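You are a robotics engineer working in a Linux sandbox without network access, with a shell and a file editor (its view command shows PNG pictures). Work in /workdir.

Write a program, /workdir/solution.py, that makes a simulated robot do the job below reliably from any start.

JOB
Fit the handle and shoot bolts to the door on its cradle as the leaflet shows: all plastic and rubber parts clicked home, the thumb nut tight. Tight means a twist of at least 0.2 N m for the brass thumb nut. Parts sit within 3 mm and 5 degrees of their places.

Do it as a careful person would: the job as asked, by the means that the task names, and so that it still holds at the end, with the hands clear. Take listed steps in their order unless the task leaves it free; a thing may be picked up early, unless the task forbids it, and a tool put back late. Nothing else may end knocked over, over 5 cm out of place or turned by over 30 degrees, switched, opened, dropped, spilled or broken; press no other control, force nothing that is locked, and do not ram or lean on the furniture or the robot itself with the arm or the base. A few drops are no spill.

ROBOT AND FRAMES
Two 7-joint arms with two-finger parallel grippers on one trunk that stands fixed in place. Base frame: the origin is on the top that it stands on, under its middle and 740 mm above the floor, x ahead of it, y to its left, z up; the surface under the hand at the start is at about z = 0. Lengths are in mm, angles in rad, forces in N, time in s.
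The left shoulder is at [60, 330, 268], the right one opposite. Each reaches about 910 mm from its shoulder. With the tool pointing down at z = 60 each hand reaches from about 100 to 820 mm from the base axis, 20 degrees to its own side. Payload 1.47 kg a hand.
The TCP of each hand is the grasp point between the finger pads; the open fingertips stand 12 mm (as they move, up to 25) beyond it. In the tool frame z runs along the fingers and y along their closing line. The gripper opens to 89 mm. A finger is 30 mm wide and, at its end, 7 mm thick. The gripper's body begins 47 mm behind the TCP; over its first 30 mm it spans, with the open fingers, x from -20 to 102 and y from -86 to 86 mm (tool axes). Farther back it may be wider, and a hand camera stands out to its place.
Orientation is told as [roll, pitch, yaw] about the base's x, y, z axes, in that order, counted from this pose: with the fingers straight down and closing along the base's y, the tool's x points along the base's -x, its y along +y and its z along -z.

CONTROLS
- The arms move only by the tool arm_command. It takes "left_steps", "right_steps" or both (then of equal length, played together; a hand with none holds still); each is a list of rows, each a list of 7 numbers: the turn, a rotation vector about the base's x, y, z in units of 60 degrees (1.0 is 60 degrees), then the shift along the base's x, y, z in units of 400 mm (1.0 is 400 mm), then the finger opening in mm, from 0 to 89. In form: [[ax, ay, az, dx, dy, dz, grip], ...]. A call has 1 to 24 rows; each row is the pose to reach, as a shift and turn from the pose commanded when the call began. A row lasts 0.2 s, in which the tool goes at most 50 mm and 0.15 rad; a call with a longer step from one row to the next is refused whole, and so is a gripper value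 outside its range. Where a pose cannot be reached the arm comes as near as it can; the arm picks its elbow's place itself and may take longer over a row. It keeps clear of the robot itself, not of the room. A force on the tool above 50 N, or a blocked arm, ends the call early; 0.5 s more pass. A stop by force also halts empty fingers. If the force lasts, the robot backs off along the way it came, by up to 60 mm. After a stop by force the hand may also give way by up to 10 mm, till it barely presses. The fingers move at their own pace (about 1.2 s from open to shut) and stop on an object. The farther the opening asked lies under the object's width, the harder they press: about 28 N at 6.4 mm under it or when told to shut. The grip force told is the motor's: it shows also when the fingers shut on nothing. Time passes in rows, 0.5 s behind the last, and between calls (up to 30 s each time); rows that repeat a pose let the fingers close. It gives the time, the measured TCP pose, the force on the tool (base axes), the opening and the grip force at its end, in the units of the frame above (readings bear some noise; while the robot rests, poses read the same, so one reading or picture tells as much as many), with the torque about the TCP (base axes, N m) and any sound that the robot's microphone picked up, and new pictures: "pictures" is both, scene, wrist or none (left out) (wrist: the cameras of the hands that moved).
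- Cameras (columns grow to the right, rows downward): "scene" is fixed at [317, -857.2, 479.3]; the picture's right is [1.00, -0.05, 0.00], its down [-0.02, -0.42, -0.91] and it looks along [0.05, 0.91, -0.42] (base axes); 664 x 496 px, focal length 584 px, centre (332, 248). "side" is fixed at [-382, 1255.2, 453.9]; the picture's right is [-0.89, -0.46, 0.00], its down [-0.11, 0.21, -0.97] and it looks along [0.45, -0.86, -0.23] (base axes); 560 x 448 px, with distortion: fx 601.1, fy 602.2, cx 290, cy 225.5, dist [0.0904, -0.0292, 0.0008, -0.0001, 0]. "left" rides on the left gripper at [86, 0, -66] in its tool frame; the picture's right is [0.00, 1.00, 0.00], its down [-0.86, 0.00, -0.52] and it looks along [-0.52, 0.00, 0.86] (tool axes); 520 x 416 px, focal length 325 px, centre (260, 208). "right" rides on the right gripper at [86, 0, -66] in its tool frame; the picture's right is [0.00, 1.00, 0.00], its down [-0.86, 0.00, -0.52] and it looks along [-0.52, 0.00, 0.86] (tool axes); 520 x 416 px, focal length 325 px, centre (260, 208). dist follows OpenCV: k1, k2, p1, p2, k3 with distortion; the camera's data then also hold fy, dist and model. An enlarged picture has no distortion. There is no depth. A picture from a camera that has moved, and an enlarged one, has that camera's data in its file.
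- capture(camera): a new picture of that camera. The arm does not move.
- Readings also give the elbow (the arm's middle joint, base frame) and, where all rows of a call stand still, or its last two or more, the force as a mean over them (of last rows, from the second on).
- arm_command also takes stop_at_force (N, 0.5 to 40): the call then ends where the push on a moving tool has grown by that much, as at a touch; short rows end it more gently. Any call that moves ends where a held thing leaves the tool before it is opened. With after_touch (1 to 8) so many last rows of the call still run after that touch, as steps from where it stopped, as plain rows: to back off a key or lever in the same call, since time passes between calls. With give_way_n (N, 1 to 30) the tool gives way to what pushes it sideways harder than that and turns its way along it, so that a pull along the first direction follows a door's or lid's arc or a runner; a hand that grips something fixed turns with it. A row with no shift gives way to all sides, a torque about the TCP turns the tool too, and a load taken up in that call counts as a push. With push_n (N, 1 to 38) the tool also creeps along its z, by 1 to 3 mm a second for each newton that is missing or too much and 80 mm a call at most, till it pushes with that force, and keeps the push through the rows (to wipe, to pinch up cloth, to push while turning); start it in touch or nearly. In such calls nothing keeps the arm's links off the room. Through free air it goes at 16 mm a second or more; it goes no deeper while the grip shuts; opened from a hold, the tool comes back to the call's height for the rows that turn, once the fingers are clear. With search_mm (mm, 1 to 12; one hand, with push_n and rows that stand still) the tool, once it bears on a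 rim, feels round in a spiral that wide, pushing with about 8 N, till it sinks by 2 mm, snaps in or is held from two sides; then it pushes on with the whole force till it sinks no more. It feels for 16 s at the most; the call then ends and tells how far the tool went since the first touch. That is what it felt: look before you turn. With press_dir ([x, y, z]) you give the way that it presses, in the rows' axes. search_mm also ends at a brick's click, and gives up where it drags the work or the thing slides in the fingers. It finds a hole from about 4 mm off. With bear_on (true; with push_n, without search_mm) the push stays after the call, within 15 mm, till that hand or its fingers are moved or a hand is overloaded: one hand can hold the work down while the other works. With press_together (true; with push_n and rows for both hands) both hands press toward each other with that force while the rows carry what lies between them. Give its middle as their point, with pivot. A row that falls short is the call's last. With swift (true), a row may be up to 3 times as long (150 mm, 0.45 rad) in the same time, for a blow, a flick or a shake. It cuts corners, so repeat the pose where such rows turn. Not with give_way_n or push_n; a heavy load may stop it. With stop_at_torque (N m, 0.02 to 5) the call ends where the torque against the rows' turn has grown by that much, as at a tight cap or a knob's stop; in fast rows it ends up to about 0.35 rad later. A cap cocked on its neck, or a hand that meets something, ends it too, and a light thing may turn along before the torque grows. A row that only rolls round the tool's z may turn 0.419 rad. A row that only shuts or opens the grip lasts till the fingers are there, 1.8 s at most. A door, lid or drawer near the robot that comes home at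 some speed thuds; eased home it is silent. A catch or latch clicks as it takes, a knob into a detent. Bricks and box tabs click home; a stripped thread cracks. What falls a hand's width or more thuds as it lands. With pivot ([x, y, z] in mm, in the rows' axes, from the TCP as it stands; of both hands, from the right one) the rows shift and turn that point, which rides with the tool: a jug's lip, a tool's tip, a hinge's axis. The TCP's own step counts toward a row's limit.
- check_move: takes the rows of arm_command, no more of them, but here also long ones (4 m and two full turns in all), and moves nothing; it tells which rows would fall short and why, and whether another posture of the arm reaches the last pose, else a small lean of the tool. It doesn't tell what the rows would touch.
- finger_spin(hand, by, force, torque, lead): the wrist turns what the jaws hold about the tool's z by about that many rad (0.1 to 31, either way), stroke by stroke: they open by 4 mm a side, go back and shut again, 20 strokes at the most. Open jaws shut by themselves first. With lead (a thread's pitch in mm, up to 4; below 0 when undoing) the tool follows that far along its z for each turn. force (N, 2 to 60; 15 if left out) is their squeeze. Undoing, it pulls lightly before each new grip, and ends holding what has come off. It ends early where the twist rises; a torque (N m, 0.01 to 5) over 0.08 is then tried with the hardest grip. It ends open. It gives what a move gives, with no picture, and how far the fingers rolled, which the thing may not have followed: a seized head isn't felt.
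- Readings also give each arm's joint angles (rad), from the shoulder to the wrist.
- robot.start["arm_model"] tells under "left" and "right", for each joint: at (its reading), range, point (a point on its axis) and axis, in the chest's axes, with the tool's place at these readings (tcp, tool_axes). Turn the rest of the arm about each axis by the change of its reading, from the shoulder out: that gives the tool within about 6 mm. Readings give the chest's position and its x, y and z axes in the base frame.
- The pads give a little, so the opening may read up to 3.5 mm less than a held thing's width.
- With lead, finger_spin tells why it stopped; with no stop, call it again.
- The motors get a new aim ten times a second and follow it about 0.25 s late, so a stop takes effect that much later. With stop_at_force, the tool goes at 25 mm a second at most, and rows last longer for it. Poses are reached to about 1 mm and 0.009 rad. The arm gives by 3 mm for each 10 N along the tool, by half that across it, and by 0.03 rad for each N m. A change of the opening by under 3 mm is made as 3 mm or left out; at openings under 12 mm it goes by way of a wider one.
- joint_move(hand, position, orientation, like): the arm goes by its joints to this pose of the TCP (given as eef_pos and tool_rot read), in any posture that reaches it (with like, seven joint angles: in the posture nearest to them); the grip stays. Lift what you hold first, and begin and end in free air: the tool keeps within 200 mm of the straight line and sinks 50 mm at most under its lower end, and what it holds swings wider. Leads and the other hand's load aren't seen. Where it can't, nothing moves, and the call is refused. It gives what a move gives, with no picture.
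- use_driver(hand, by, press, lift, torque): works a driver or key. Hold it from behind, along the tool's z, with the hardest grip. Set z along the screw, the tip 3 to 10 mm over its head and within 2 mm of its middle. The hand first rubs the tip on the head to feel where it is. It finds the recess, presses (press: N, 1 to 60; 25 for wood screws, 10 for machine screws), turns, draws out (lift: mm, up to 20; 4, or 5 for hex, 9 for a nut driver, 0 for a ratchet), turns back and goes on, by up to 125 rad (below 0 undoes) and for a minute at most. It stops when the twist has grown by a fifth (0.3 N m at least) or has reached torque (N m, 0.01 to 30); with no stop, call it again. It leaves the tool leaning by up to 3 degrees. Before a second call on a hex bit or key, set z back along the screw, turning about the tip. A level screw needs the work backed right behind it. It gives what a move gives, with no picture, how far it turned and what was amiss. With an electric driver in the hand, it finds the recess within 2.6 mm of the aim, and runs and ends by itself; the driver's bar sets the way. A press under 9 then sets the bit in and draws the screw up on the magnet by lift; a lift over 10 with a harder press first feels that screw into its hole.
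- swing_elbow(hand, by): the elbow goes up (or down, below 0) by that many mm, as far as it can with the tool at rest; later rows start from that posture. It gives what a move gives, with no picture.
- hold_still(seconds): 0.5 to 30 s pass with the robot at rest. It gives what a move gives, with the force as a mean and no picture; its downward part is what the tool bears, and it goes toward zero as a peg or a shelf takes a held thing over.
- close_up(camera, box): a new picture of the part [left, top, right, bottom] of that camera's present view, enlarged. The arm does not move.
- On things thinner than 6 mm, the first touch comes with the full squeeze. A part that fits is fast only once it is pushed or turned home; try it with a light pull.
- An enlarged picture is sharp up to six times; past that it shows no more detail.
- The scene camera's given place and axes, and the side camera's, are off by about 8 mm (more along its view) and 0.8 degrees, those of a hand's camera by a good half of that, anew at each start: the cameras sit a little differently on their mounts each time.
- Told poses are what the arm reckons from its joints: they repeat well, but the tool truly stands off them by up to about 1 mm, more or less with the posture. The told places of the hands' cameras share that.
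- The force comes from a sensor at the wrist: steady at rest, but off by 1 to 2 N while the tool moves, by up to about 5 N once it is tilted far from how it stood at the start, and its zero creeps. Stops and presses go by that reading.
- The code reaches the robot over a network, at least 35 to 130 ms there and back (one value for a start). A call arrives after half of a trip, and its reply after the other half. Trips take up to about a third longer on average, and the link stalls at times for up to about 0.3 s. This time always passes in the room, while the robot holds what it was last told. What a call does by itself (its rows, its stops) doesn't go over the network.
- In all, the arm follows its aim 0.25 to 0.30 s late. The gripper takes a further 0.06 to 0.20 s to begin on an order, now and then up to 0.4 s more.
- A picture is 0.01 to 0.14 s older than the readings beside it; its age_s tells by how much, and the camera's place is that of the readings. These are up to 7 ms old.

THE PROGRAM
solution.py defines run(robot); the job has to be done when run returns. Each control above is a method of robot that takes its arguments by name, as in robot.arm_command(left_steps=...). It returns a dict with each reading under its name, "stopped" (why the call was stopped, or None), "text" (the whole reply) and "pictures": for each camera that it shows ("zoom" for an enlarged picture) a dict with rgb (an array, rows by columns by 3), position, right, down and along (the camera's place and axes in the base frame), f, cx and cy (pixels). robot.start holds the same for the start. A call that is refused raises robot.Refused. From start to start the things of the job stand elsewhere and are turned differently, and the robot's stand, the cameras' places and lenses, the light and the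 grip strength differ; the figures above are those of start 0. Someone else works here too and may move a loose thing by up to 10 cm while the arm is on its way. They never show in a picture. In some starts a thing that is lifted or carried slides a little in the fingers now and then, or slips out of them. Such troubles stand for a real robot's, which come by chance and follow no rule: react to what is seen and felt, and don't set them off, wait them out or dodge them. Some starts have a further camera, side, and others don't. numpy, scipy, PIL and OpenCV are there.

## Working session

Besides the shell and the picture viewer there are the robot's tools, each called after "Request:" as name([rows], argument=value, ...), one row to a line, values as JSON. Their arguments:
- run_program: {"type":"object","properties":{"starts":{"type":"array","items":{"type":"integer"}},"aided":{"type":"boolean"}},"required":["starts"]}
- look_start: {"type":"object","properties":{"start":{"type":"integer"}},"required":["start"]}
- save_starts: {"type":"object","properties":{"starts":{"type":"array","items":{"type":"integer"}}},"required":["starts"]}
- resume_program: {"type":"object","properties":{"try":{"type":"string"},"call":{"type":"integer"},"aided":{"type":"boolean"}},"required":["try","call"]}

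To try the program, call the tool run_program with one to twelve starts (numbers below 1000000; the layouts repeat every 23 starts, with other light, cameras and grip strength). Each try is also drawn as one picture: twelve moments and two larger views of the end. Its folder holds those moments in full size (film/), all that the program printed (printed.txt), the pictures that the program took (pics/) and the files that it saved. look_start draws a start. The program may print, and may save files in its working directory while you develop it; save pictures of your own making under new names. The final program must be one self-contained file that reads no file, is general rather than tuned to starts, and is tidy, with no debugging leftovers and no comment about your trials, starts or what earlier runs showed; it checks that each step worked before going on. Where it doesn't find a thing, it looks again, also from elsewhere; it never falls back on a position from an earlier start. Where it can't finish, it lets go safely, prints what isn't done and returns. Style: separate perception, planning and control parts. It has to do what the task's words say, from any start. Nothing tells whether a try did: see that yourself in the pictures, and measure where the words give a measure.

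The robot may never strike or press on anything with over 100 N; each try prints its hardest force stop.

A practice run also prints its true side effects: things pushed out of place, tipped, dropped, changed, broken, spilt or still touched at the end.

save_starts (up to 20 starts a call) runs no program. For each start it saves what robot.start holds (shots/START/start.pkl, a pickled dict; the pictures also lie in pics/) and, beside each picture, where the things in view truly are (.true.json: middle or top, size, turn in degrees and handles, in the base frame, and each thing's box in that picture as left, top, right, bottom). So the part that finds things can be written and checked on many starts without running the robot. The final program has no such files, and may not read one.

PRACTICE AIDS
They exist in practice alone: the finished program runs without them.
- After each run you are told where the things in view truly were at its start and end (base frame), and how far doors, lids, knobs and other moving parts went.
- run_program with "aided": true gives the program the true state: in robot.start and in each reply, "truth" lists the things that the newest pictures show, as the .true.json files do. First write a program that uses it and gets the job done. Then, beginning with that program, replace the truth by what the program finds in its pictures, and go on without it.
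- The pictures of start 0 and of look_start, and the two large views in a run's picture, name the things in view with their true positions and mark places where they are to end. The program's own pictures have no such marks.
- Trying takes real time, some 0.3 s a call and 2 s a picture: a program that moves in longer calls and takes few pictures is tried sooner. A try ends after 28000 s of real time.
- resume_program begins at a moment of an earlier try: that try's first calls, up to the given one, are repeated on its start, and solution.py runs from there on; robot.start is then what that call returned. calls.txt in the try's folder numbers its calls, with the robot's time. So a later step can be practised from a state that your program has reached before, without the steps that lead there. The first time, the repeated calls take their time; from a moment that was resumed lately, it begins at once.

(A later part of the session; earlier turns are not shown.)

```bash
cd /workdir && cat src/40_kinematics.py src/45_planner.py
```

```text
# ======================================================================================
# Planning
# ======================================================================================

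class Kinematics:
    """One arm's joints. Postures keep the elbow up: the third joint stays at zero."""

    SOLVED = [0, 1, 3, 4, 5, 6]

    def __init__(self, model, chest):
        self.zero = np.array(model["at"])
        self.limits = np.array(model["range"])
        self.points = apply(chest, model["point"])
        self.axes = unit(np.array(model["axis"]) @ chest[:3, :3].T)
        self.tool = chest @ pose(Rotation.from_matrix(np.array(model["tool_axes"]).T).as_matrix(), model["tcp"])
        self.shoulder = self.points[0]

    def chain(self, joints):
        """Tool poses, and the points and axes of the joints, for rows of joint angles."""
        joints = np.atleast_2d(joints)
        R, p = np.tile(np.eye(3), (len(joints), 1, 1)), np.zeros((len(joints), 3))
        points, axes = [], []
        for point, axis, a in zip(self.points, self.axes, (joints - self.zero).T):
            points.append(R @ point + p)
            axes.append(R @ axis)
            K = np.cross(np.eye(3), axis)
            R = R @ (np.eye(3) + np.sin(a)[:, None, None] * K + (1 - np.cos(a))[:, None, None] * (K @ K))
            p = points[-1] - R @ point
        tools = np.tile(np.eye(4), (len(joints), 1, 1))
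        tools[:, :3, :3], tools[:, :3, 3] = R @ self.tool[:3, :3], R @ self.tool[:3, 3] + p
        return tools, np.stack(points, axis=1), np.stack(axes, axis=1)

    def solve(self, targets):
        """Joint angles for tool poses, and how far each posture keeps from the arm's limits.

        That room is in rad; it is below zero where the pose is out of reach.
        """
        targets = np.reshape(targets, (-1, 4, 4))
        joints = np.tile([0.0, 0.0, 0.0, 2.0, 0.0, 1.2, 0.0], (len(targets), 1))
        wrist = targets[:, :3, 3] - 247 * targets[:, :3, 2] - self.shoulder
        joints[:, 0] = np.arctan2(wrist[:, 1], wrist[:, 0]) * np.sign(self.axes[0, 2])
        tools, _, axes = self.chain(joints)
        twist = Rotation.from_matrix(targets[:, :3, :3] @ tools[:, :3, :3].transpose(0, 2, 1)).as_quat()
        joints[:, 6] = 2 * np.arctan2((twist[:, :3] * axes[:, 6]).sum(axis=1), twist[:, 3])
        for _ in range(16):
            tools, points, axes = self.chain(joints)
            error = np.c_[turn_vector(targets[:, :3, :3] @ tools[:, :3, :3].transpose(0, 2, 1)),
                          (targets[:, :3, 3] - tools[:, :3, 3]) / 300]
            if np.abs(error).max() < 1e-3:
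                break
            J = np.concatenate([axes, np.cross(axes, tools[:, None, :3, 3] - points) / 300], axis=2)[:, self.SOLVED]
            step = np.linalg.solve(J @ J.transpose(0, 2, 1) + 1e-3 * np.eye(6), J @ error[..., None])[..., 0]
            joints[:, self.SOLVED] += step / np.maximum(np.abs(step).max(axis=1, keepdims=True) / 0.5, 1)
        joints[:, [0, 4, 6]] = wrap(joints[:, [0, 4, 6]])
        room = np.minimum(joints - self.limits[:, 0], self.limits[:, 1] - joints) * (1, 1, 1, 2, 1, 1, 1)
        room = np.minimum.reduce([room.min(axis=1), joints[:, 5] - 0.15, joints[:, 3] - 0.6])
        return joints, np.where(np.abs(error).max(axis=1) < 3e-3, room, -1.0)

    def forearm(self, joints):
        """Points on the underside of the forearm and the wrist, for rows of joint angles."""
        points = self.chain(joints)[1]
        line = points[:, 4, None] + (points[:, 3] - points[:, 4])[:, None] * np.array([[0], [0.3], [0.6]])
        hull = np.array([(0, 0, -62), (60, 0, -30), (-60, 0, -30), (0, 60, -30), (0, -60, -30)])
        return (line[:, :, None] + hull).reshape(len(points), -1, 3)


class Relief:
    """The height of the things over a stretch of the bench, with the things swollen by three margins."""

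    def __init__(self, solids, low, high, cell, margins):
        self.low, self.cell = np.array(low, float), cell
        heights = np.zeros(np.ceil((high - self.low) / cell).astype(int), np.float32)
        for planes, corners in solids.bodies:
            first = np.maximum((corners.min(axis=0)[:2] - margins[0] - self.low) // cell, 0).astype(int)
            last = np.minimum((corners.max(axis=0)[:2] + margins[0] - self.low) // cell + 2, heights.shape).astype(int)
            if np.all(last > first):
                x, y = np.mgrid[first[0]:last[0], first[1]:last[1]] * cell + self.low[:, None, None]
                patch = heights[first[0]:last[0], first[1]:last[1]]
                np.maximum(patch, body_top(planes, x, y, margins[0]), out=patch)
        sizes = [2 * round((margin - margins[0]) / cell) + 1 for margin in margins]
        self.heights = np.dstack([cv2.dilate(heights, cv2.getStructuringElement(cv2.MORPH_ELLIPSE, (size, size)))
                                  for size in sizes])

    def room(self, points):
        """For each row of points, how far the lowest stays above the things, at each margin."""
        points = points.astype(np.float32)
        rows, columns = ((points[..., k] - np.float32(self.low[k])) / np.float32(self.cell) for k in (0, 1))
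        heights = cv2.remap(self.heights, columns, rows, cv2.INTER_NEAREST)
        return np.stack([(points[..., 2] - heights[..., k]).min(axis=1) for k in range(3)], axis=1)

    def room_at(self, tools, probes):
        """The same for probe points that ride with each of some tool poses."""
        probes = np.c_[probes, np.ones(len(probes))].T.astype(np.float32)
        batches = np.array_split(np.asarray(tools, np.float32)[:, :3], len(tools) // 300 + 1)
        return np.vstack([self.room((batch.reshape(-1, 4) @ probes).reshape(len(batch), 3, -1).swapaxes(1, 2))
                          for batch in batches])


@functools.lru_cache(None)
def probes_of(gap, sweep):
    """Probe points on the fingers, and on the rest of the hand."""
    boxes = finger_boxes(gap, sweep)
    return box_probes(boxes[:8], 3.4), box_probes(boxes[8:] + HAND_BOXES, 15.0)


Holds = namedtuple("Holds", "poses widths costs leaders")
Holds.__doc__ = "Tool poses in a part's frame; leaders names for each a hold that is turned the same way."
Berth = namedtuple("Berth", "pose release care anchor")
Berth.__doc__ = """A place for a part: how far above it the fingers may let go, the cost of a leaning tool,
and the thing with the hole or pin that takes the part, if any."""
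Options = namedtuple("Options", "keys tools parts joints costs")
Options.__doc__ = "The holds that work at a berth; a key numbers the hand and the hold."
Grip = namedtuple("Grip", "hand tool part width opening room berth")
Grip.__doc__ = "Poses of the tool and of the part, the part's width, the opening and the room under the fingers."


@functools.lru_cache(None)
def holds_of(kind):
    """All the ways in which the pads can cover enough of a pinch of this kind of part."""
    body = np.vstack([kind.shape.points, kind.shape.solids.corners])
    offsets = np.array([(across, 0, depth) for across in range(-8, 9, 2) for depth in range(-4, 9)])
    poses, widths, costs, leaders = [], [], [], []
    for pinch in kind.pinches:
        side, tip = np.cross(Z, pinch.axis), fingertip(pinch.width)
        face = np.array([a * pinch.half_length * side + b * pinch.half_height * Z
                         for a in np.linspace(-1, 1, 9) for b in np.linspace(-1, 1, 13)])
        for tilt, flip in itertools.product(np.radians(range(0, 360, 10)), (1, -1) if kind.folds == 1 else (1,)):
            z = -np.cos(tilt) * Z - np.sin(tilt) * side
            R = np.c_[np.cross(flip * pinch.axis, z), flip * pinch.axis, z]
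            pads, rest = (points @ R - offsets[:, None] for points in (face, body - pinch.middle))
            share = ((np.abs(pads[..., 0]) < 14.5) & (pads[..., 2] < -0.3)).mean(axis=1)
            in_way = (np.abs(rest[..., 1]) > pinch.width / 2 + 0.3) & (np.abs(rest[..., 0]) < 17) & (rest[..., 2] < 1)
            good = np.flatnonzero((share > 0.25) & ~(in_way | (rest[..., 2] < -55)).any(axis=1))
            if len(good):
                leaders += [len(poses) + len(good) // 2] * len(good)
            for k in good:
                poses.append(pose(R, pinch.middle + R @ (offsets[k] - tip * Z)))
                hidden = max(-inverse(poses[-1])[0, 3] - 25, 0)  # the seat should lie on the camera's side
                widths.append(pinch.width)
                costs.append(4 * (1 - share[k]) ** 2 + 0.04 * abs(offsets[k, 0]) + 0.04 * abs(offsets[k, 2] - 4)
                             + 0.3 * hidden)
    return Holds(*map(np.array, (poses, widths, costs, leaders)))


def tool_down(position, yaw, pitch=0.0):
    return pose(turn(yaw * Z) @ turn(pitch * Y) @ TOOL_DOWN, position)


class Planner:
    """Plans for the bench as it is known now, leaving out the things that are being worked on."""

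    REGRIP = 4.0  # the cost of setting a part down on its way

    def __init__(self, bench, hands, without=(), failed=()):
        self.bench, self.hands, self.failed = bench, hands, failed
        self.solids = bench.solids(without)
        self.coarse = Relief(self.solids, (-200, -1300), (950, 1300), 4.0, (6, 12, 22))
        self._fine = {}

    def fine(self, point):
        key = tuple(np.round(point[:2] / 20))
        if key not in self._fine:
            self._fine[key] = Relief(self.solids, 20 * np.array(key) - 90, 20 * np.array(key) + 90, 0.5, (0.7, 2, 4.5))
        return self._fine[key]

    def postures(self, hand, tools):
        """Joint angles for tool poses, with a cost that is infinite where the arm can't go."""
        joints, room = hand.kinematics.solve(tools)
        clear = self.coarse.room(hand.kinematics.forearm(joints))[:, 0] > 0
        cost = 8 * np.maximum(0.3 - room, 0) + 0.5 * hand.parked
        for failed_hand, tool in self.failed:
            alike = (np.linalg.norm(tools[:, :3, 3] - tool[:3, 3], axis=1) < 70) & (failed_hand is hand)
            cost += 2.0 * (alike & ((tools[:, :3, :3] * tool[:3, :3]).sum(axis=(1, 2)) > 2.75))
        return joints, np.where((room > 0.04) & clear, cost, np.inf)

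    def crowding(self, tools, width, sweep):
        """The cost of how near the hand comes to other things at each pose; infinite where it would touch."""
        fingers, body = probes_of(width, sweep)
        room = self.fine(np.median(tools[:, :3, 3], axis=0)).room_at(tools, fingers)
        costs = 1.2 * np.maximum(1.5 - room[:, 0], 0) + (room[:, 1:] < 0.3) @ (2.0, 0.7)
        costs[room[:, 0] < 0.3] = np.inf
        free = np.isfinite(costs)
        if free.any():
            room = self.coarse.room_at(tools[free], body)
            costs[free] += np.where(room[:, 0] > 3, (room[:, 1:] < (6, 12)) @ (1.5, 0.4), np.inf)
        return costs

    def options(self, kind, holds, berth, placing):
        """The holds that work for picking a part from a berth, or for placing it there."""
        parts = np.array([berth.pose @ face @ twin for face in kind.faces for twin in kind.twins])
        parts[:, 2, 3] += placing * berth.release
        leaders, group = np.unique(holds.leaders, return_inverse=True)
        led = parts[:, None] @ holds.poses[leaders]
        lean, slope = np.arccos(np.clip(-led[..., 2, 2], -1, 1)), np.abs(led[..., 2, 1])
        usable = (lean < 1.08) & (slope < (0.12 if placing else 0.6))
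        joints, reach = np.zeros((2, *usable.shape, 7)), np.full((2, *usable.shape), np.inf)
        for side, hand in enumerate(self.hands if usable.any() else ()):
            joints[side][usable], reach[side][usable] = self.postures(hand, led[usable])
        reach += (berth.care if placing else 1.5) * lean ** 2 + 6 * slope + 0.5 * np.maximum(-led[..., 2, 0], 0)
        variant, hold = np.nonzero(np.isfinite(reach).any(axis=0)[:, group])
        tools, costs = parts[variant] @ holds.poses[hold], np.zeros(len(hold))
        for width in np.unique(holds.widths[hold]):
            rows = holds.widths[hold] == width
            costs[rows] = self.crowding(tools[rows], width, 5 if placing else 7)
        costs = costs + reach[:, variant, group[hold]]
        side, row = np.nonzero(np.isfinite(costs))
        return Options(side * len(holds.poses) + hold[row], tools[row], parts[variant[row]],
                       joints[side, variant[row], group[hold[row]]], costs[side, row])

    def _grip(self, holds, options, row, berth, sweeps):
        side, hold = divmod(options.keys[row], len(holds.poses))
        tool, width = options.tools[row], holds.widths[hold]
        rooms = [self.fine(tool[:3, 3]).room_at([tool], probes_of(width, sweep)[0])[0] for sweep in sweeps]
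        sweep = max([s for s, room in zip(sweeps, rooms) if room[1] > 0.3], default=sweeps[0])
        return Grip(self.hands[side], tool, options.parts[row], width, width + sweep, rooms[0][0], berth)

    def route(self, part, goals, stops=()):
        """The first pick and placement on the cheapest way of a part to one of the goals, by way of any stops.

        Gives its cost too, which is infinite where there is no way.
        """
        kind, holds, here = part.kind, holds_of(part.kind), Berth(part.pose, 0, 0, None)
        styles = np.tile(holds.costs, 2)

        def cheapest(options):
            costs = np.full(len(styles), np.inf)
            np.minimum.at(costs, options.keys, options.costs)
            return costs

        pick = self.options(kind, holds, here, False)
        if not len(pick.keys):
            return np.inf, None, None
        berths = [*goals, *stops]
        places = [self.options(kind, holds, berth, True) for berth in berths]
        arrivals = np.array([cheapest(place) for place in places])
        departures = [cheapest(self.options(kind, holds, stop, False)) + styles + self.REGRIP for stop in stops]
        onward = np.r_[np.zeros(len(goals)), np.full(len(stops), np.inf)]
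        for _ in range(3):
            remainder = (arrivals + onward[:, None]).min(axis=0)
            onward[len(goals):] = [(departure + remainder).min() for departure in departures]
        totals = arrivals + onward[:, None] + cheapest(pick) + styles
        best = (np.inf, None, None, None)
        for index, key in zip(*np.unravel_index(np.argsort(totals, axis=None)[:200], totals.shape)):
            if totals[index, key] >= best[0]:
                break
            place, hand = places[index], self.hands[key // len(holds.poses)]
            first, second = np.flatnonzero(pick.keys == key), np.flatnonzero(place.keys == key)
            travel = (np.abs(pick.joints[first] - hand.joints).max(axis=1)[:, None]
                      + np.abs(pick.joints[first, None] - place.joints[second]).max(axis=2))
            costs = pick.costs[first, None] + place.costs[second] + 0.15 * travel + onward[index] + styles[key]
            a, b = np.unravel_index(costs.argmin(), costs.shape)
            best = min(best, (costs[a, b], index, first[a], second[b]), key=lambda choice: choice[0])
        cost, index, first, second = best
        if index is None:
            return np.inf, None, None
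        return (cost, self._grip(holds, pick, first, here, (7, 11, 16)),
                self._grip(holds, places[index], second, berths[index], (5, 9)))

    def placement(self, hand, kind, held, width, berths):
        """The best way to place a part as the hand now holds it, or None."""
        holds = Holds(np.array([inverse(held)]), np.array([width]), np.zeros(1), np.zeros(1, int))
        choices = []
        for berth in berths:
            options = self.options(kind, holds, berth, True)
            costs = options.costs + 0.3 * np.abs(options.joints - hand.joints).max(axis=1, initial=0)
            choices += [(costs[row], options, row, berth) for row in np.flatnonzero(options.keys == hand.side)]
        if not choices:
            return None
        return self._grip(holds, *min(choices, key=lambda choice: choice[0])[1:], (5, 9))

    def stands(self, kind):
        """The free places on the kit board where a part can stand upright."""
        places = {GUIDE: GUIDE_STANDS, BUFFER: BUFFER_STANDS}.get(kind, []) if self.bench.board else []
        poses = [self.bench.board.pose @ at(x, y, BOARD_TOP) for x, y in places]
        free = [T for T in poses if self.coarse.room_at([T], kind.shape.points * (1, 1, 0))[0, 1] > -1]
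        return [Berth(T, 3.5, 2.0, self.bench.board) for T in free]

    def spots(self, kind, near):
        """Berths on free stretches of the bench: near a point, and where both arms reach."""
        heights = self.coarse.heights[..., 0]
        rows, columns = np.mgrid[:heights.shape[0]:3, :heights.shape[1]:3].reshape(2, -1)
        points = np.c_[self.coarse.low + self.coarse.cell * np.c_[rows, columns], heights[rows, columns]]
        offsets = points[:, 1] - self.bench.cradle.pose[1, 3]
        inside = (points[:, 0] > 110) & (points[:, 0] < 620) & (offsets > -510) & (offsets < 400)
        free = np.full(len(points), -kind.radius)
        for level in (0, BOARD_TOP):
            bare = (np.abs(heights - level) < 0.5).astype(np.uint8)
            free += cv2.distanceTransform(bare, cv2.DIST_L2, 5)[rows, columns] * self.coarse.cell
        points, free = points[inside & (free > 12)], free[inside & (free > 12)]
        if not len(points):
            return []
        reaches = np.array([np.linalg.norm((points - hand.kinematics.shoulder)[:, :2], axis=1) for hand in self.hands])
        strain = np.maximum(np.abs(reaches - 430) - 130, 0) / 25
        costs = np.maximum(70 - free, 0) / 8 + 2 * (points[:, 2] > 0) + np.linalg.norm(points - near, axis=1) / 300
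        chosen = {int(np.argmin(costs + share)) for share in (strain.min(axis=0), strain.max(axis=0))}
        return [Berth(shifted(T, points[k]), 1.0, 1.5, None)
                for k in chosen for rest in kind.rests[:2] for T in kind.spun(rest, PI / 3)]

    def touch(self, point, gap, sweep, leans):
        """The best hand and pose for bringing the fingertips, at a gap, down on a point; or None."""
        tools, costs = [], []
        for yaw, lean in itertools.product(np.arange(24) * PI / 12, leans):
            for across in [12 * np.sign(-lean)] if lean else (0, -4, 4) if len(leans) > 1 else (0,):
                tools.append(tool_down(point, yaw, lean) @ at(across, 0, -fingertip(gap)))
                costs.append(30 * lean ** 2 + 0.1 * abs(across))
        tools = np.array(tools)
        return self._best(self.hands, tools, costs + self.crowding(tools, gap, sweep))

    def _best(self, hands, tools, costs):
        choices = []
        for hand in hands:
            joints, reach = self.postures(hand, tools)
            totals = costs + reach + 0.3 * np.abs(joints - hand.joints).max(axis=1)
            choices.append((totals.min(), hand, tools[totals.argmin()]))
        cost, hand, tool = min(choices, key=lambda choice: choice[0])
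        return (hand, tool) if np.isfinite(cost) else None

    def viewpoint(self, hands, point, reach, pitch, radius=0.0, unlike=(), heading=None):
        """The best hand and pose for seeing a point from so far off, from another side than some views."""
        targets = point + radius * np.array([X, -X, Y, -Y, 0 * Z]) + 3 * Z
        others = self.solids.near(point, reach)
        tools, costs = [], []
        for yaw, lean, scale in itertools.product(np.arange(24) * PI / 12, (0.55, 0.25, -0.05, -0.35), (1, 1.3)):
            camera = tool_down((0, 0, 0), yaw, lean) @ hands[0].mount
            eye = point - scale * reach * camera[:3, 2]
            tools.append(tool_down(eye - camera[:3, 3], yaw, lean))
            alike = sum(max(0.6 - angle(eye - point, view.eye - point), 0) for view in unlike)
            hidden = others.hide(targets, eye).mean() if radius else 0
            astray = 0 if heading is None else abs(wrap(yaw - heading))
            costs.append(3 * abs(lean - pitch) + 5 * (scale - 1) + 12 * alike + 6 * hidden + 1.2 * astray)
        tools = np.array(tools)
        room = self.coarse.room_at(tools, self._outline(89.0))[:, 2]
        return self._best(hands, tools, np.where(room > 25, costs, np.inf))

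    def parking(self, hand):
        """A pose out of the other arm's way."""
        tools = np.array([tool_down((210, 2 * hand.kinematics.shoulder[1], 330), yaw) for yaw in np.arange(24) * PI / 12])
        return self._best([hand], tools, 0.0)[1]

    @staticmethod
    def _outline(gap):
        return box_probes(finger_boxes(gap) + HAND_BOXES, 25.0)

    def way(self, hand, target, load=None):
        """A free way to a pose: straight moves out, joint angles across, and straight moves in."""
        probes = np.vstack([self._outline(hand.gap)] + ([] if load is None else [load]))

        def room(tools):
            return self.coarse.room_at(tools, probes)[:, 1:].mean(axis=1).min()

        def gates(T):
            legs = [[shifted(T, lift * Z + share * out * X) for share in np.linspace(0, 1, 6)]
                    for lift in (0, 30, 65, 110, 170, 250) for out in (0, 110)]
            joints, reach = hand.kinematics.solve([leg[-1] for leg in legs])
            return [(distance(T, leg[0]) + 1.5 * distance(leg[0], leg[-1]), leg[0], leg[-1], q, room(leg))
                    for leg, q, r in zip(legs, joints, reach) if r > 0 or distance(T, leg[-1]) < 1]

        choices = []
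        outs = [gate if gate[0] else (*gate[:3], hand.joints, gate[4]) for gate in gates(hand.pose)]
        for out, into in sorted(itertools.product(outs, gates(target)), key=lambda pair: pair[0][0] + pair[1][0]):
            joints = np.linspace(out[3], into[3], int(np.abs(into[3] - out[3]).max() / 0.06) + 2)
            least = min(out[4], into[4], room(hand.kinematics.chain(joints)[0]),
                        self.coarse.room(hand.kinematics.forearm(joints))[:, 0].min() + 18)
            choices.append((least, (out[1:3], joints, (into[2], into[1], target))))
            if least >= 18:
                break
        least, way = max(choices, key=lambda choice: choice[0])
        return way if least > 0 else None

    def door_grips(self, door, seat):
        """Tool poses in the door's frame for carrying it by opposite places of its wall, one for each hand."""
        places = [((x, 179.15), 0.0, abs(x) / 30) for x in (0, -25, 25)]
        places += [((x, y), PI / 2, 1.0) for x in (-64.15, 64.15) for y in (140, 120)]
        choices = []
        for (x, y), yaw, cost in places:
            grips = {}
            for hand, side in zip(self.hands, (1, -1)):
                turns = list(itertools.product((0, PI), np.radians(range(-30, 31, 10))))
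                holds = np.array([tool_down((side * x, side * y, 5 + 14 * abs(np.sin(lean))), yaw + flip, lean)
                                  @ at(z=-fingertip(2)) for flip, lean in turns])
                costs = 6 * np.square(turns)[:, 1] + sum(self.crowding(T @ holds, 2.0, 16) for T in (door, seat))
                (first, a), (second, b), (_, c) = (self.postures(hand, T @ holds)
                                                   for T in (door, seat, shifted(door, 110 * Z)))
                costs += a + b + c + np.where(np.abs(first - second).max(axis=1) < 2.5, 0, np.inf)
                grips[hand], cost = holds[costs.argmin()], cost + costs.min()
            choices.append((cost, grips))
        cost, grips = min(choices, key=lambda choice: choice[0])
        return grips if np.isfinite(cost) else None
```

```bash
cd /workdir && cat src/60_control.py dev/trace.py dev/record.py dev/build.py dev/lib.py dev/cat.py dev/truth.py
```

```text
# ======================================================================================
# Control
# ======================================================================================

class Trouble(Exception):
    """A step did not go as planned."""


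class Rig:
    """The robot, with its newest readings."""

    def __init__(self, robot):
        self.robot, self.readings = robot, robot.start
        self.hands = [Hand(self, side, name) for side, name in enumerate(("left", "right"))]
        self.clicked = False

    def call(self, control, **arguments):
        try:
            self.readings = getattr(self.robot, control)(**arguments)
        except self.robot.Refused as refusal:
            raise Trouble(f"{control} was refused: {refusal}") from None
        self.clicked |= any(word in str(self.readings.get("heard")) for word in ("snap", "click"))
        return self.readings

    def play(self, paths, **options):
        """Runs rows that take each hand through its poses; tells why they were stopped."""
        steps = {hand.name + "_steps": hand.rows(path) for hand, path in paths.items()}
        return self.call("arm_command", **steps, **options)["stopped"]

    def move(self, targets, stride=45.0, rest=0, **options):
        """Takes hands straight to their targets, by so many mm a row, and rests for some rows."""
        steps = {hand: difference(target, hand.pose) for hand, target in targets.items()}
        count = int(np.ceil(max(max(np.linalg.norm(s[:3]) / 0.14, np.linalg.norm(s[3:]) / stride, 1)
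                                for s in steps.values())))
        calls = int(np.ceil(count / (24 - rest)))
        count = int(np.ceil(count / calls))
        shares = np.minimum(np.arange(1, count + rest + 1) / count, 1) / calls
        for _ in range(calls):
            paths = {hand: [moved(hand.pose, step * share) for share in shares] for hand, step in steps.items()}
            stopped = self.play(paths, **options)
            if stopped:
                return stopped
        return None


class Hand:
    """One arm with its gripper and its camera."""

    def __init__(self, rig, side, name):
        self.rig, self.side, self.name = rig, side, name
        start = rig.readings
        chest = pose(np.array(start["chest axes"]).T, start["chest position"])
        self.kinematics = Kinematics(start["arm_model"][name], chest)
        self.opening = min(self.gap, 89.0)
        self.lens = View(start["pictures"][name], name)
        self.mount = inverse(self.pose) @ self.lens.told
        self.correction = np.eye(4)
        self.parked = False

    def _reading(self, key):
        return self.rig.readings[f"{self.name}_{key}"]

    @property
    def pose(self):
        return pose(Rotation.from_euler("xyz", self._reading("tool_rot")).as_matrix() @ TOOL_DOWN,
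                    self._reading("eef_pos"))

    @property
    def joints(self):
        return np.array(self._reading("joint angles"))

    @property
    def gap(self):
        return self._reading("finger_gap")

    @property
    def force(self):
        return np.array(self._reading("force"))

    @property
    def twist(self):
        return float(self.pose[:3, 2] @ self._reading("wrist_torque"))

    def rows(self, path):
        scale = np.repeat([PI / 3, 400.0], 3)
        return [[*map(float, difference(T, self.pose) / scale), float(self.opening)] for T in path]

    def move(self, target, **options):
        return self.rig.move({self: target}, **options)

    def reach(self, target, **options):
        """A straight move that has to arrive."""
        if distance(self.pose, target) > 1.5:
            stopped = self.move(target, **options)
            if distance(self.pose, target) > 3:
                raise Trouble(f"the {self.name} hand did not get there: {stopped}")

    def rise(self, height):
        return self.move(shifted(self.pose, height * Z), stride=30)

    def jaws(self, opening):
        if abs(opening - self.opening) > 2:
            self.opening = opening
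            self.rig.play({self: [self.pose]})

    def bear_down(self, rows, **options):
        """Pushes straight down for some rows."""
        return self.rig.play({self: [self.pose] * rows}, press_dir=[0, 0, -1], **options)

    def _swing(self, target, joints):
        orientation = Rotation.from_matrix(target[:3, :3] @ TOOL_DOWN).as_euler("xyz")
        stopped = self.rig.call("joint_move", hand=self.name, position=target[:3, 3].tolist(),
                                orientation=orientation.tolist(), like=joints.tolist())["stopped"]
        if stopped:
            raise Trouble(f"the {self.name} arm was stopped: {stopped}")

    def follow(self, outward, joints, inward):
        """Takes a planned way. Where the arm won't go by its joints, the tool is led along the same path."""
        self.parked = False
        for T in outward:
            self.reach(T)
        tools = [*self.kinematics.chain(joints)[0][:-1], inward[0]]
        span = np.abs(joints[-1] - joints[0])
        ends = np.linspace(0, len(joints) - 1, int(max(span[0] / 1.1, span[4] / 1.6)) + 2).round().astype(int)
        for first, last in zip(ends, ends[1:]):
            try:
                self._swing(tools[last], joints[last])
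            except Trouble:
                if distance(self.pose, tools[first]) > 20:
                    raise
                for k in [*range(first + 5, last, 5), last]:
                    self.move(tools[k])
        for T in inward:
            self.reach(T)

    def _close_up(self, corner, size):
        box = [*map(float, corner), *map(float, np.minimum(corner + size, self.lens.size))]
        return self.rig.robot.close_up(camera=self.name, box=box)["pictures"]["zoom"]

    def _view(self, picture):
        return View(picture, self.name, self.correction, finger_solids(self.gap).placed(self.pose))

    def look(self, point, width):
        """An enlarged view that shows so many mm around a point."""
        self.lens.pose = self.pose @ self.mount @ self.correction
        size = self.lens.size * np.clip(width / self.lens.pixel_size(point) / self.lens.size[1], 1 / 6, 1)
        corner = np.clip(self.lens.project(point) - size / 2, 0, self.lens.size - size)
        return self._view(self._close_up(corner, size))

    def overview(self):
        """The camera's whole view, put together from four enlarged tiles of matched brightness."""
        size = self.lens.size / 2
        pictures = [self._close_up(size * corner, size) for corner in ((0, 0), (1, 0), (0, 1), (1, 1))]
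        a, b, c, d = (picture["rgb"].astype(np.float32) + 1 for picture in pictures)
        b *= np.median(a[:, -1] / b[:, 0], axis=0)
        c *= np.median(a[-1] / c[0], axis=0)
        d *= np.median(b[-1] / d[0], axis=0)
        return self._view(dict(pictures[0], rgb=np.vstack([np.hstack([a, b]), np.hstack([c, d])])))


VERBOSE=True
def _fmt(v):
    if isinstance(v,Fit): return 'Fit(%s s%.2f n%d)'%(_fmt(v.pose),v.score,v.seen)
    if isinstance(v,Grip): return 'Grip(%s %s w%.0f/%.0f room%.1f hold%s -> %s)'%(v.hand.name[0],_fmt(v.tool),v.width,v.opening,v.room,apply(inverse(v.part)@v.tool,fingertip(v.width)*Z).round(1).tolist(),_fmt(v.part))
    if isinstance(v,np.ndarray) and v.shape==(4,4): return '[%.1f %.1f %.1f y%.1f t%.1f]'%(*v[:3,3],np.degrees(yaw_of(v)),np.degrees(angle(v[:3,2],Z)))
    if isinstance(v,np.ndarray): return str(v.round(1).tolist())
    if isinstance(v,Thing): return '%s@%s'%(v.kind.name if v.kind else 'thing',_fmt(v.pose))
    if isinstance(v,(Kind,Hand)): return v.name
    if isinstance(v,float): return '%.2f'%v
    if isinstance(v,Berth): return 'B'+_fmt(v.pose)
    if isinstance(v,(tuple,list)): return '('+' '.join(_fmt(x) for x in v[:4])+')'
    if isinstance(v,(View,Solids,Shape,Planner,dict)): return '.'
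    return str(v)
_depth=[0]; _pics=[0]
def _draw(view,shape,T,others,tag):
    im=np.clip(view.rgb,0,255).astype(np.uint8).copy()
    P,t=edges_in_sight(shape,T,view,others)
    for u in view.project(P): cv2.circle(im,tuple(int(v) for v in u*16),10,(0,255,0),-1,cv2.LINE_AA,4)
    _pics[0]+=1; name='f%03d_%s'%(_pics[0],tag); cv2.imwrite(name+'.jpg',im[...,::-1]); return name
def _wrapf(name,getargs):
    f=globals()[name]
    def g(*a,**k):
        _depth[0]+=1
        try: r=f(*a,**k)
        finally: _depth[0]-=1
        if _depth[0]==0 or name=='fit' and _depth[0]==100:
            shape,T,views,others=getargs(*a,**k); tag=''
            if isinstance(r,Fit):
                tag=' '.join(_draw(v,shape,r.pose,others,name) for v in views[:2])
                kinds=[q for q in KINDS if q.shape is shape]
                if kinds: tag+=' share '+_fmt([outline_share(kinds[0],r.pose,v,others) for v in views[:2]])+' misfit %.1f'%kinds[0].misfit(r.pose,T)
            print('  >',name,_fmt(T),'=',_fmt(r),tag)
        return r
    globals()[name]=g
_wrapf('fit',lambda shape,T,views,slack,reaches=None,others=None,axes=None:(shape,T,views,others))
_wrapf('best_fit',lambda shape,poses,views,slack,reaches,others=None:(shape,poses[0] if poses else np.eye(4),views,others))
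_wrapf('pose_from_one',lambda kind,hint,view,others:(kind.shape,hint,[view],others))
_wrapf('pose_from_two',lambda kind,hints,views,others:(kind.shape,hints[0],views,others))
_wrapf('pose_in_hand',lambda kind,T,tool,view:(kind.shape,T,[view],None))
_wrapf('find_door',lambda view,c,a,b:(DOOR,at(*c),[view],None))
def _wrapm(cls,name,quiet=False,after=None):
    f=getattr(cls,name)
    def g(self,*a,**k):
        t=_tm.process_time()
        if not quiet: print('==',name,*map(_fmt,a))
        _depth[0]+=quiet
        try: r=f(self,*a,**k)
        finally: _depth[0]-=quiet
        if r is not None and not quiet or name in('route','placement','touch'): print('  <',name,_fmt(r),'%.1fs'%(_tm.process_time()-t))
        if after: after(self,_tm.process_time()-t)
        return r
    setattr(cls,name,g)
def _show(b,t): print('  scan %.1fs:'%t,'; '.join('%s%s %.2f %s t%.0f'%('' if p in b.loose() else '?',p.kind.name,p.score,p.middle.round().astype(int).tolist(),np.degrees(angle(p.pose[:3,2],Z))) for p in b.things if p.kind and p.loose))
_wrapm(Bench,'scan',True,_show)
for _n in('route','placement','touch'): _wrapm(Planner,_n,True)
for _n in('calibrate','inspect','pick','place','recover','make_room','lower'): _wrapm(Worker,_n)
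for _n in('fit_part','is_seated','press','tighten','try_twist','carry_door','clear_cradle'): _wrapm(Fitter,_n)
_mc=mount_correction
def mount_correction(s):
    r=_mc(s); print('  mount',np.degrees(turn_vector(r[0][:3,:3])),r[0][:3,3],_fmt(r[1]),'spread %.2f'%r[2]); return r
_sas=seat_as_seen
def seat_as_seen(seat,*a):
    r=_sas(seat,*a); print('  seat shift',(r-seat)[:3,3]); return r
import pickle as _pk, time as _tm, traceback as _tb
def _j(v): return ','.join(map(str,v))
class _Rec:
    def __init__(s,r):
        s.r=r; s.Refused=r.Refused; s.start=dict(r.start); s.n=0; s.f=open('log.pkl','wb'); s.t0=_tm.time(); s.now=s.start.get('time',0)
        s.put(('start',None,s.start))
    def put(s,e):
        n,kw,r=e
        if isinstance(r,dict):
            r=dict(r); r['pictures']={k:dict(p,rgb=cv2.imencode('.png',p['rgb'],[cv2.IMWRITE_PNG_COMPRESSION,1])[1]) for k,p in (r.get('pictures') or {}).items()}
        _pk.dump((n,kw,r),s.f); s.f.flush()
    def __getattr__(s,name):
        def call(**kw):
            s.n+=1
            try: r=getattr(s.r,name)(**kw)
            except s.r.Refused as ex:
                s.put((name,kw,str(ex))); print('#%d'%s.n,name,'REFUSED',ex); raise
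            s.put((name,kw,dict(r))); s.now=r.get('time',s.now)
            if VERBOSE and name not in('close_up','capture','check_move'):
                hs=[h for h in('left','right') if kw.get('hand')==h or h+'_steps' in kw]
                extra={k:v for k,v in r.items() if not k.startswith(('left_','right_','chest')) and 'allow a turn' not in k and not k.startswith('stopped') and k not in('text','pictures','time','stopped','truth')}
                print('#%d t%.1f'%(s.n,r['time']),name[:5],{k:v for k,v in kw.items() if not k.endswith('_steps') and k not in('like','position','orientation','hand')} or '',*['%s %s %s F%s g%.1f/%.0f'%(h[0],_j(r[h+'_eef_pos']),_j(r[h+'_tool_rot']),_j(r[h+'_force']),r[h+'_finger_gap'],r[h+'_gripper_force']) for h in hs],(r['stopped'] or '').replace('stopped in row','STOP').replace('the force on the tool changed by as much as was asked','F').split('; the commanded')[0][:150],extra or '')
            return r
        return call
VERBOSE=globals().get('VERBOSE',True)
_run=run
def run(robot):
    global REC
    np.set_printoptions(precision=2,suppress=True,linewidth=200)
    REC=r=_Rec(robot)
    import contextlib
    with open('out.txt','w',buffering=1) as f, contextlib.redirect_stdout(f):
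        try: _run(r); err=''
        except Exception: err=_tb.format_exc(); print(err)
    print(err[-900:])
    print('END calls',r.n,'sim',r.now,'real %.0f'%(_tm.time()-r.t0),'cpu %.0f'%_tm.process_time())
"""build.py [--final] [extra files...]: concatenates src/*.py (+ dev extras) into solution.py"""
import glob,sys
args=[a for a in sys.argv[1:] if not a.startswith('--')]
text=''.join(open(f).read() for f in sorted(glob.glob('/workdir/src/*.py'))).rstrip()+'\n'
if '--final' not in sys.argv:
    for a in args+['dev/record.py']: text+='\n\n'+open('/workdir/'+a).read()
compile(text,'solution.py','exec')
open('/workdir/solution.py','w').write(text); print(len(text.splitlines()),'lines')
import glob,pickle,sys,json
for _f in sorted(glob.glob('/workdir/src/*.py')): exec(compile(open(_f).read(),_f,'exec'))
sys.path.insert(0,'/workdir/dev')
from sheet import load,sheet
np.set_printoptions(precision=2,suppress=True,linewidth=170)
def draw(view,items,scale=1,others=None):
    im=cv2.resize(np.clip(view.rgb,0,255).astype(np.uint8),None,fx=scale,fy=scale,interpolation=cv2.INTER_CUBIC).copy()
    for shape,T in items:
        P,t=edges_in_sight(shape,T,view,others)
        for u in view.project(P): cv2.circle(im,tuple(int(v) for v in ((u+.5)*scale-.5)*16),10,(0,255,0),-1,cv2.LINE_AA,4)
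    return im
def tri(obs):
    A=np.zeros((3,3));b=np.zeros(3)
    for v,u in obs:
        d=v.rays(np.array(u,float))[0];M=np.eye(3)-np.outer(d,d);A+=M;b+=M@v.eye
    return np.linalg.solve(A,b)
def measure(build,dims,free,T,groups,slack,reaches=(2,1,.6,.4,.3),corr=None,others=None,perview=0,verbose=True):
    """fit dims+pose (+ per-hand camera corrections)"""
    dims=dict(dims); T0=T; hands=list(corr) if corr else []
    nv=len(groups); n=6+len(free)+6*len(hands)+(3*nv if perview else 0); off=np.zeros((nv,3))
    for reach in np.repeat(reaches,3):
        S=build(**dims); S2=[build(**{**dims,k:dims[k]+1e-4}) for k in free]
        J=[];r=[];w=[];fl=[]
        for iv,v in enumerate(groups):
            if corr and v.hand in corr: v.pose=v.told@corr[v.hand]
            Tv=shifted(T,off[iv])
            eye=apply(inverse(Tv),v.eye); P,t=S.edges(eye)
            Pw=apply(Tv,P); tw=t@T[:3,:3].T
            ok=~S.solids.hide(P,eye,-.12)&v.covers(Pw)&~v.blockers.hide(Pw,v.eye,1)&(np.abs((tw*unit(Pw-v.eye)).sum(1))<.96)
            if others is not None: ok&=~others.hide(Pw,v.eye,-.2)
            if not ok.any(): continue
            a,o,c=find_edges(v,Pw[ok],tw[ok],reach)
            j=np.zeros((ok.sum(),n)); j[:,:6]=np.c_[np.cross(Pw[ok]-T[:3,3],a),a]
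            for k,s2 in enumerate(S2):
                P2=s2.edges(eye)[0]
                if len(P2)==len(P): j[:,6+k]=(((P2-P)[ok]@T[:3,:3].T)*a).sum(1)/1e-4
            if corr and v.hand in corr:
                k=6+len(free)+6*hands.index(v.hand); R=v.pose[:3,:3]
                j[:,k:k+6]=-np.c_[np.cross(Pw[ok]-v.eye,a)@R,a@R]
            if perview: k=n-3*nv+3*iv; j[:,k:k+3]=a
            J.append(j);r.append(o);w.append(c);fl.append(np.full(len(o),max(.08,.5*v.pixel_size(T[:3,3]))))
        J=np.vstack(J);r=np.concatenate(r);c=np.concatenate(w);fl=np.concatenate(fl)
        pr=np.r_[1/np.square(slack),np.full(len(free),.3),np.tile([1e2]*3+[.01]*3,len(hands)),np.full(3*nv if perview else 0,1/(perview or 1)**2)]
        dr=np.zeros(n); dr[:6]=difference(T,T0)
        if perview: dr[n-3*nv:]=off.ravel()
        st=np.zeros(n)
        for sh in (1,.6,.4,.3):
            sc=np.maximum(sh*reach,fl); W=c/(1+((r-J@st)/sc)**2)**2/(2*sc)**2
            st=np.linalg.solve(J.T@(W[:,None]*J)+np.diag(pr),J.T@(W*r)-pr*dr)
        T=moved(T,st[:6])
        for k,f in enumerate(free): dims[f]+=st[6+k]
        for i,h in enumerate(hands):
            k=6+len(free)+6*i; corr[h]=corr[h]@pose(turn(st[k:k+3]),st[k+3:k+6])
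        if perview: off+=st[n-3*nv:].reshape(-1,3)
    res=r-J@st
    if verbose:
        print('pose',T[:3,3],np.degrees(turn_vector(T[:3,:3])),'score %.2f'%np.mean(c*np.exp(-(res/.35)**2)),'medres %.3f'%np.median(np.abs(res[c>.5])))
        print({k:round(float(dims[k]),2) for k in free})
        for h in hands: print(h,np.degrees(turn_vector(corr[h][:3,:3])),corr[h][:3,3])
        if perview: print('off',off.round(2).tolist())
    return T,dims,off
def views(db,prefix,corr=None):
    out=[]
    for k,p in db.items():
        if k.startswith(prefix) and k[len(prefix):].lstrip('_').replace('_','').lstrip('-').isdigit() or k==prefix:
            v=View(p,corr[p['hand']] if corr else None); v.hand=p['hand']; v.name=k; v.tool=pose(p['pose'][1],p['pose'][0]); v.p=p
            b=Shape(50).box(-17,17,43,75,-50,13).box(-17,17,-75,-43,-50,13); v.blockers=b.solids.placed(v.tool); out.append(v)
    return out
def readlog(run,start=None):
    d=glob.glob('/workdir/runs/%03d_start%s'%(run,'*' if start is None else start))[0]; out=[]
    with open(d+'/log.pkl','rb') as f:
        while True:
            try: n,kw,r=pickle.load(f)
            except EOFError: return out
            out.append((n,kw,r))
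def unpack(r):
    return dict(r,pictures={k:dict(p,rgb=cv2.imdecode(p['rgb'],1)) for k,p in r['pictures'].items()})
class Replay:
    class Refused(Exception): pass
    class End(BaseException): pass
    def __init__(s,log): s.log=log; s.start=unpack(log[0][2]); s.n=0
    def __getattr__(s,name):
        def call(**kw):
            s.n+=1
            if s.n>=len(s.log): raise s.End('end of log')
            n,k,r=s.log[s.n]
            if n!=name: raise s.End('call %d: %s but log has %s'%(s.n,name,n))
            if isinstance(r,str): raise s.Refused(r)
            return unpack(r)
        return call
def survey(run,start):
    log=readlog(run,start); rp=Replay(log); rig=Rig(rp); out=[]
    while rp.n+1<len(log):
        n,kw,r=log[rp.n+1]
        if n=='close_up':
            h=rig.hands[kw['camera']=='right']; v=h.overview(); v.hand=h; out.append(v)
        else:
            try: rig.call(n)
            except rp.Refused: pass
    return rig,out
import sys,cv2,glob,numpy as np
from sheet import sheet
d=glob.glob('/workdir/runs/%03d_*'%int(sys.argv[1]))[0]
fs=[f for p in sys.argv[2].split(',') for f in sorted(glob.glob(d+'/'+p+'.png'))]
cols=int(sys.argv[3]) if len(sys.argv)>3 else min(4,len(fs)); w=int(sys.argv[4]) if len(sys.argv)>4 else 420
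sheet([cv2.imread(f)[...,::-1] for f in fs],[f.split('/')[-1][:-4] for f in fs],cols,'/tmp/a.png',(w,w*4//5),1.2)
import json,glob,pickle,numpy as np
def things(s):
    out={}
    for f in sorted(glob.glob(f'/workdir/shots/{s}/pics/*.true.json')):
        for t in json.load(open(f))['things']:
            out[(t['name'],tuple(t['centre']))]=t
    return list(out.values())
if __name__=='__main__':
    by={}
    for s in range(20):
        d=pickle.load(open(f'/workdir/shots/{s}/start.pkl','rb'))
        T=things(s)
        print(s,len(T),'L',d['left_eef_pos'],d['left_tool_rot'],'R',d['right_eef_pos'],d['right_tool_rot'],list(d['pictures']),d['pictures']['scene']['position'],d['pictures']['left']['f'],d['pictures']['left']['rgb'].shape, d['chest position'])
        for t in T: by.setdefault(t['name'],[]).append((s,t))
    for n,l in by.items():
        print(n,set(tuple(t['size']) for s,t in l), set(k for s,t in l for k in t))
        print('   ',' '.join(f"{s}:({t['centre'][0]:.0f},{t['centre'][1]:.0f},{t['centre'][2]:.0f} y{t['yaw']:.0f} t{t['tilt']})" for s,t in l))
```

```bash
cd /workdir && python dev/build.py dev/trace.py
```

```text
2310 lines
```

Request:
run_program(starts=[0,1])

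```text
start 0: the program ran to its end; ended at 769 s after 532 calls; force stops 1, the hardest at 63 N; side effects: none; picture: runs/020_start0/film.png
truly, at the start (base frame, mm): door handle middle [325.0, 511.0, 43.0], turned 21.0 degrees; loft door panel middle [448.0, 110.0, 13.0], turned -90.0 degrees; bolt crank middle [226.0, 416.0, 8.0], turned -103.0 degrees; shoot bolt middle [394.0, 435.0, 19.0], turned 0.0 degrees; shoot bolt middle [394.0, 389.0, 19.0], turned 0.0 degrees; spindle washer middle [394.0, -122.0, 23.0], turned -90.0 degrees; spindle bush middle [458.0, -162.0, 7.0], turned 166.0 degrees; push-on clip middle [297.0, -106.0, 20.0], turned 164.0 degrees; door buffer middle [116.0, 16.0, 8.0], turned 140.0 degrees; push-on clip middle [294.0, -357.0, 6.0], turned -27.0 degrees; door buffer middle [616.0, -235.0, 8.0], turned 57.0 degrees; bolt guide middle [224.0, -319.0, 7.0], turned -156.0 degrees; bolt guide middle [81.0, -98.0, 7.0], turned -98.0 degrees; bolt guide middle [424.0, -320.0, 7.0], turned -133.0 degrees; bolt guide middle [382.0, -269.0, 7.0], turned -118.0 degrees; brass thumb nut middle [457.0, -234.0, 7.0], turned 94.0 degrees
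truly, at the end (base frame, mm): door handle middle [260.0, 93.0, 55.0], turned -90.0 degrees; loft door panel middle [278.0, 124.0, 65.0], turned -90.0 degrees; bolt crank middle [260.0, 124.0, 74.0], turned 91.0 degrees; shoot bolt middle [239.0, 219.0, 72.0], turned 90.0 degrees; shoot bolt middle [279.0, 30.0, 72.0], turned -90.0 degrees; spindle washer middle [391.0, -122.0, 23.0], turned -90.0 degrees; spindle bush middle [260.0, 124.0, 60.0], turned 167.0 degrees; push-on clip middle [280.0, 125.0, 80.0], turned -108.0 degrees; door buffer middle [116.0, 16.0, 8.0], turned 140.0 degrees; push-on clip middle [240.0, 124.0, 80.0], turned -104.0 degrees; door buffer middle [616.0, -235.0, 8.0], turned 57.0 degrees; bolt guide middle [239.0, 194.0, 73.0], turned 90.0 degrees; bolt guide middle [81.0, -98.0, 7.0], turned -98.0 degrees; bolt guide middle [280.0, 54.0, 73.0], turned -90.0 degrees; bolt guide middle [280.0, -16.0, 73.0], turned -89.0 degrees; brass thumb nut middle [457.0, -234.0, 7.0], turned 94.0 degrees

END calls 532 sim 769.4 real 853 cpu 79

start 1: the program ran to its end; ended at 780 s after 520 calls; force stops 1, the hardest at 50 N; side effects: none; picture: runs/020_start1/film.png
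truly, at the start (base frame, mm): door handle middle [381.0, 114.0, 43.0], turned 117.0 degrees; loft door panel middle [445.0, -166.0, 13.0], turned -89.0 degrees; bolt crank middle [297.0, 222.0, 8.0], turned -99.0 degrees; shoot bolt middle [187.0, 131.0, 19.0], turned 20.0 degrees; shoot bolt middle [203.0, 88.0, 19.0], turned 20.0 degrees; spindle washer middle [410.0, -436.0, 23.0], turned -90.0 degrees; spindle bush middle [177.0, -627.0, 7.0], turned 162.0 degrees; push-on clip middle [502.0, -420.0, 6.0], turned 119.0 degrees; door buffer middle [104.0, -541.0, 8.0], turned 37.0 degrees; push-on clip middle [470.0, -384.0, 6.0], turned 123.0 degrees; door buffer middle [160.0, -541.0, 8.0], turned -117.0 degrees; bolt guide middle [143.0, -156.0, 7.0], turned 171.0 degrees; bolt guide middle [339.0, -395.0, 7.0], turned 78.0 degrees; bolt guide middle [168.0, -372.0, 7.0], turned -162.0 degrees; bolt guide middle [463.0, -571.0, 7.0], turned -167.0 degrees; brass thumb nut middle [529.0, -506.0, 7.0], turned 156.0 degrees
truly, at the end (base frame, mm): door handle middle [260.0, -207.0, 55.0], turned -90.0 degrees; loft door panel middle [278.0, -176.0, 65.0], turned -90.0 degrees; bolt crank middle [259.0, -175.0, 74.0], turned -91.0 degrees; shoot bolt middle [279.0, -271.0, 72.0], turned -90.0 degrees; shoot bolt middle [240.0, -81.0, 72.0], turned 90.0 degrees; spindle washer middle [411.0, -434.0, 23.0], turned -86.0 degrees; spindle bush middle [259.0, -176.0, 60.0], turned -136.0 degrees; push-on clip middle [239.0, -175.0, 80.0], turned 165.0 degrees; door buffer middle [104.0, -541.0, 8.0], turned 37.0 degrees; push-on clip middle [279.0, -176.0, 80.0], turned 159.0 degrees; door buffer middle [160.0, -541.0, 8.0], turned -117.0 degrees; bolt guide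 middle [279.0, -316.0, 73.0], turned -89.0 degrees; bolt guide middle [339.0, -395.0, 7.0], turned 78.0 degrees; bolt guide middle [168.0, -372.0, 7.0], turned -162.0 degrees; bolt guide middle [279.0, -246.0, 73.0], turned -90.0 degrees; brass thumb nut middle [529.0, -506.0, 7.0], turned 156.0 degrees

END calls 520 sim 779.9 real 817 cpu 92
```

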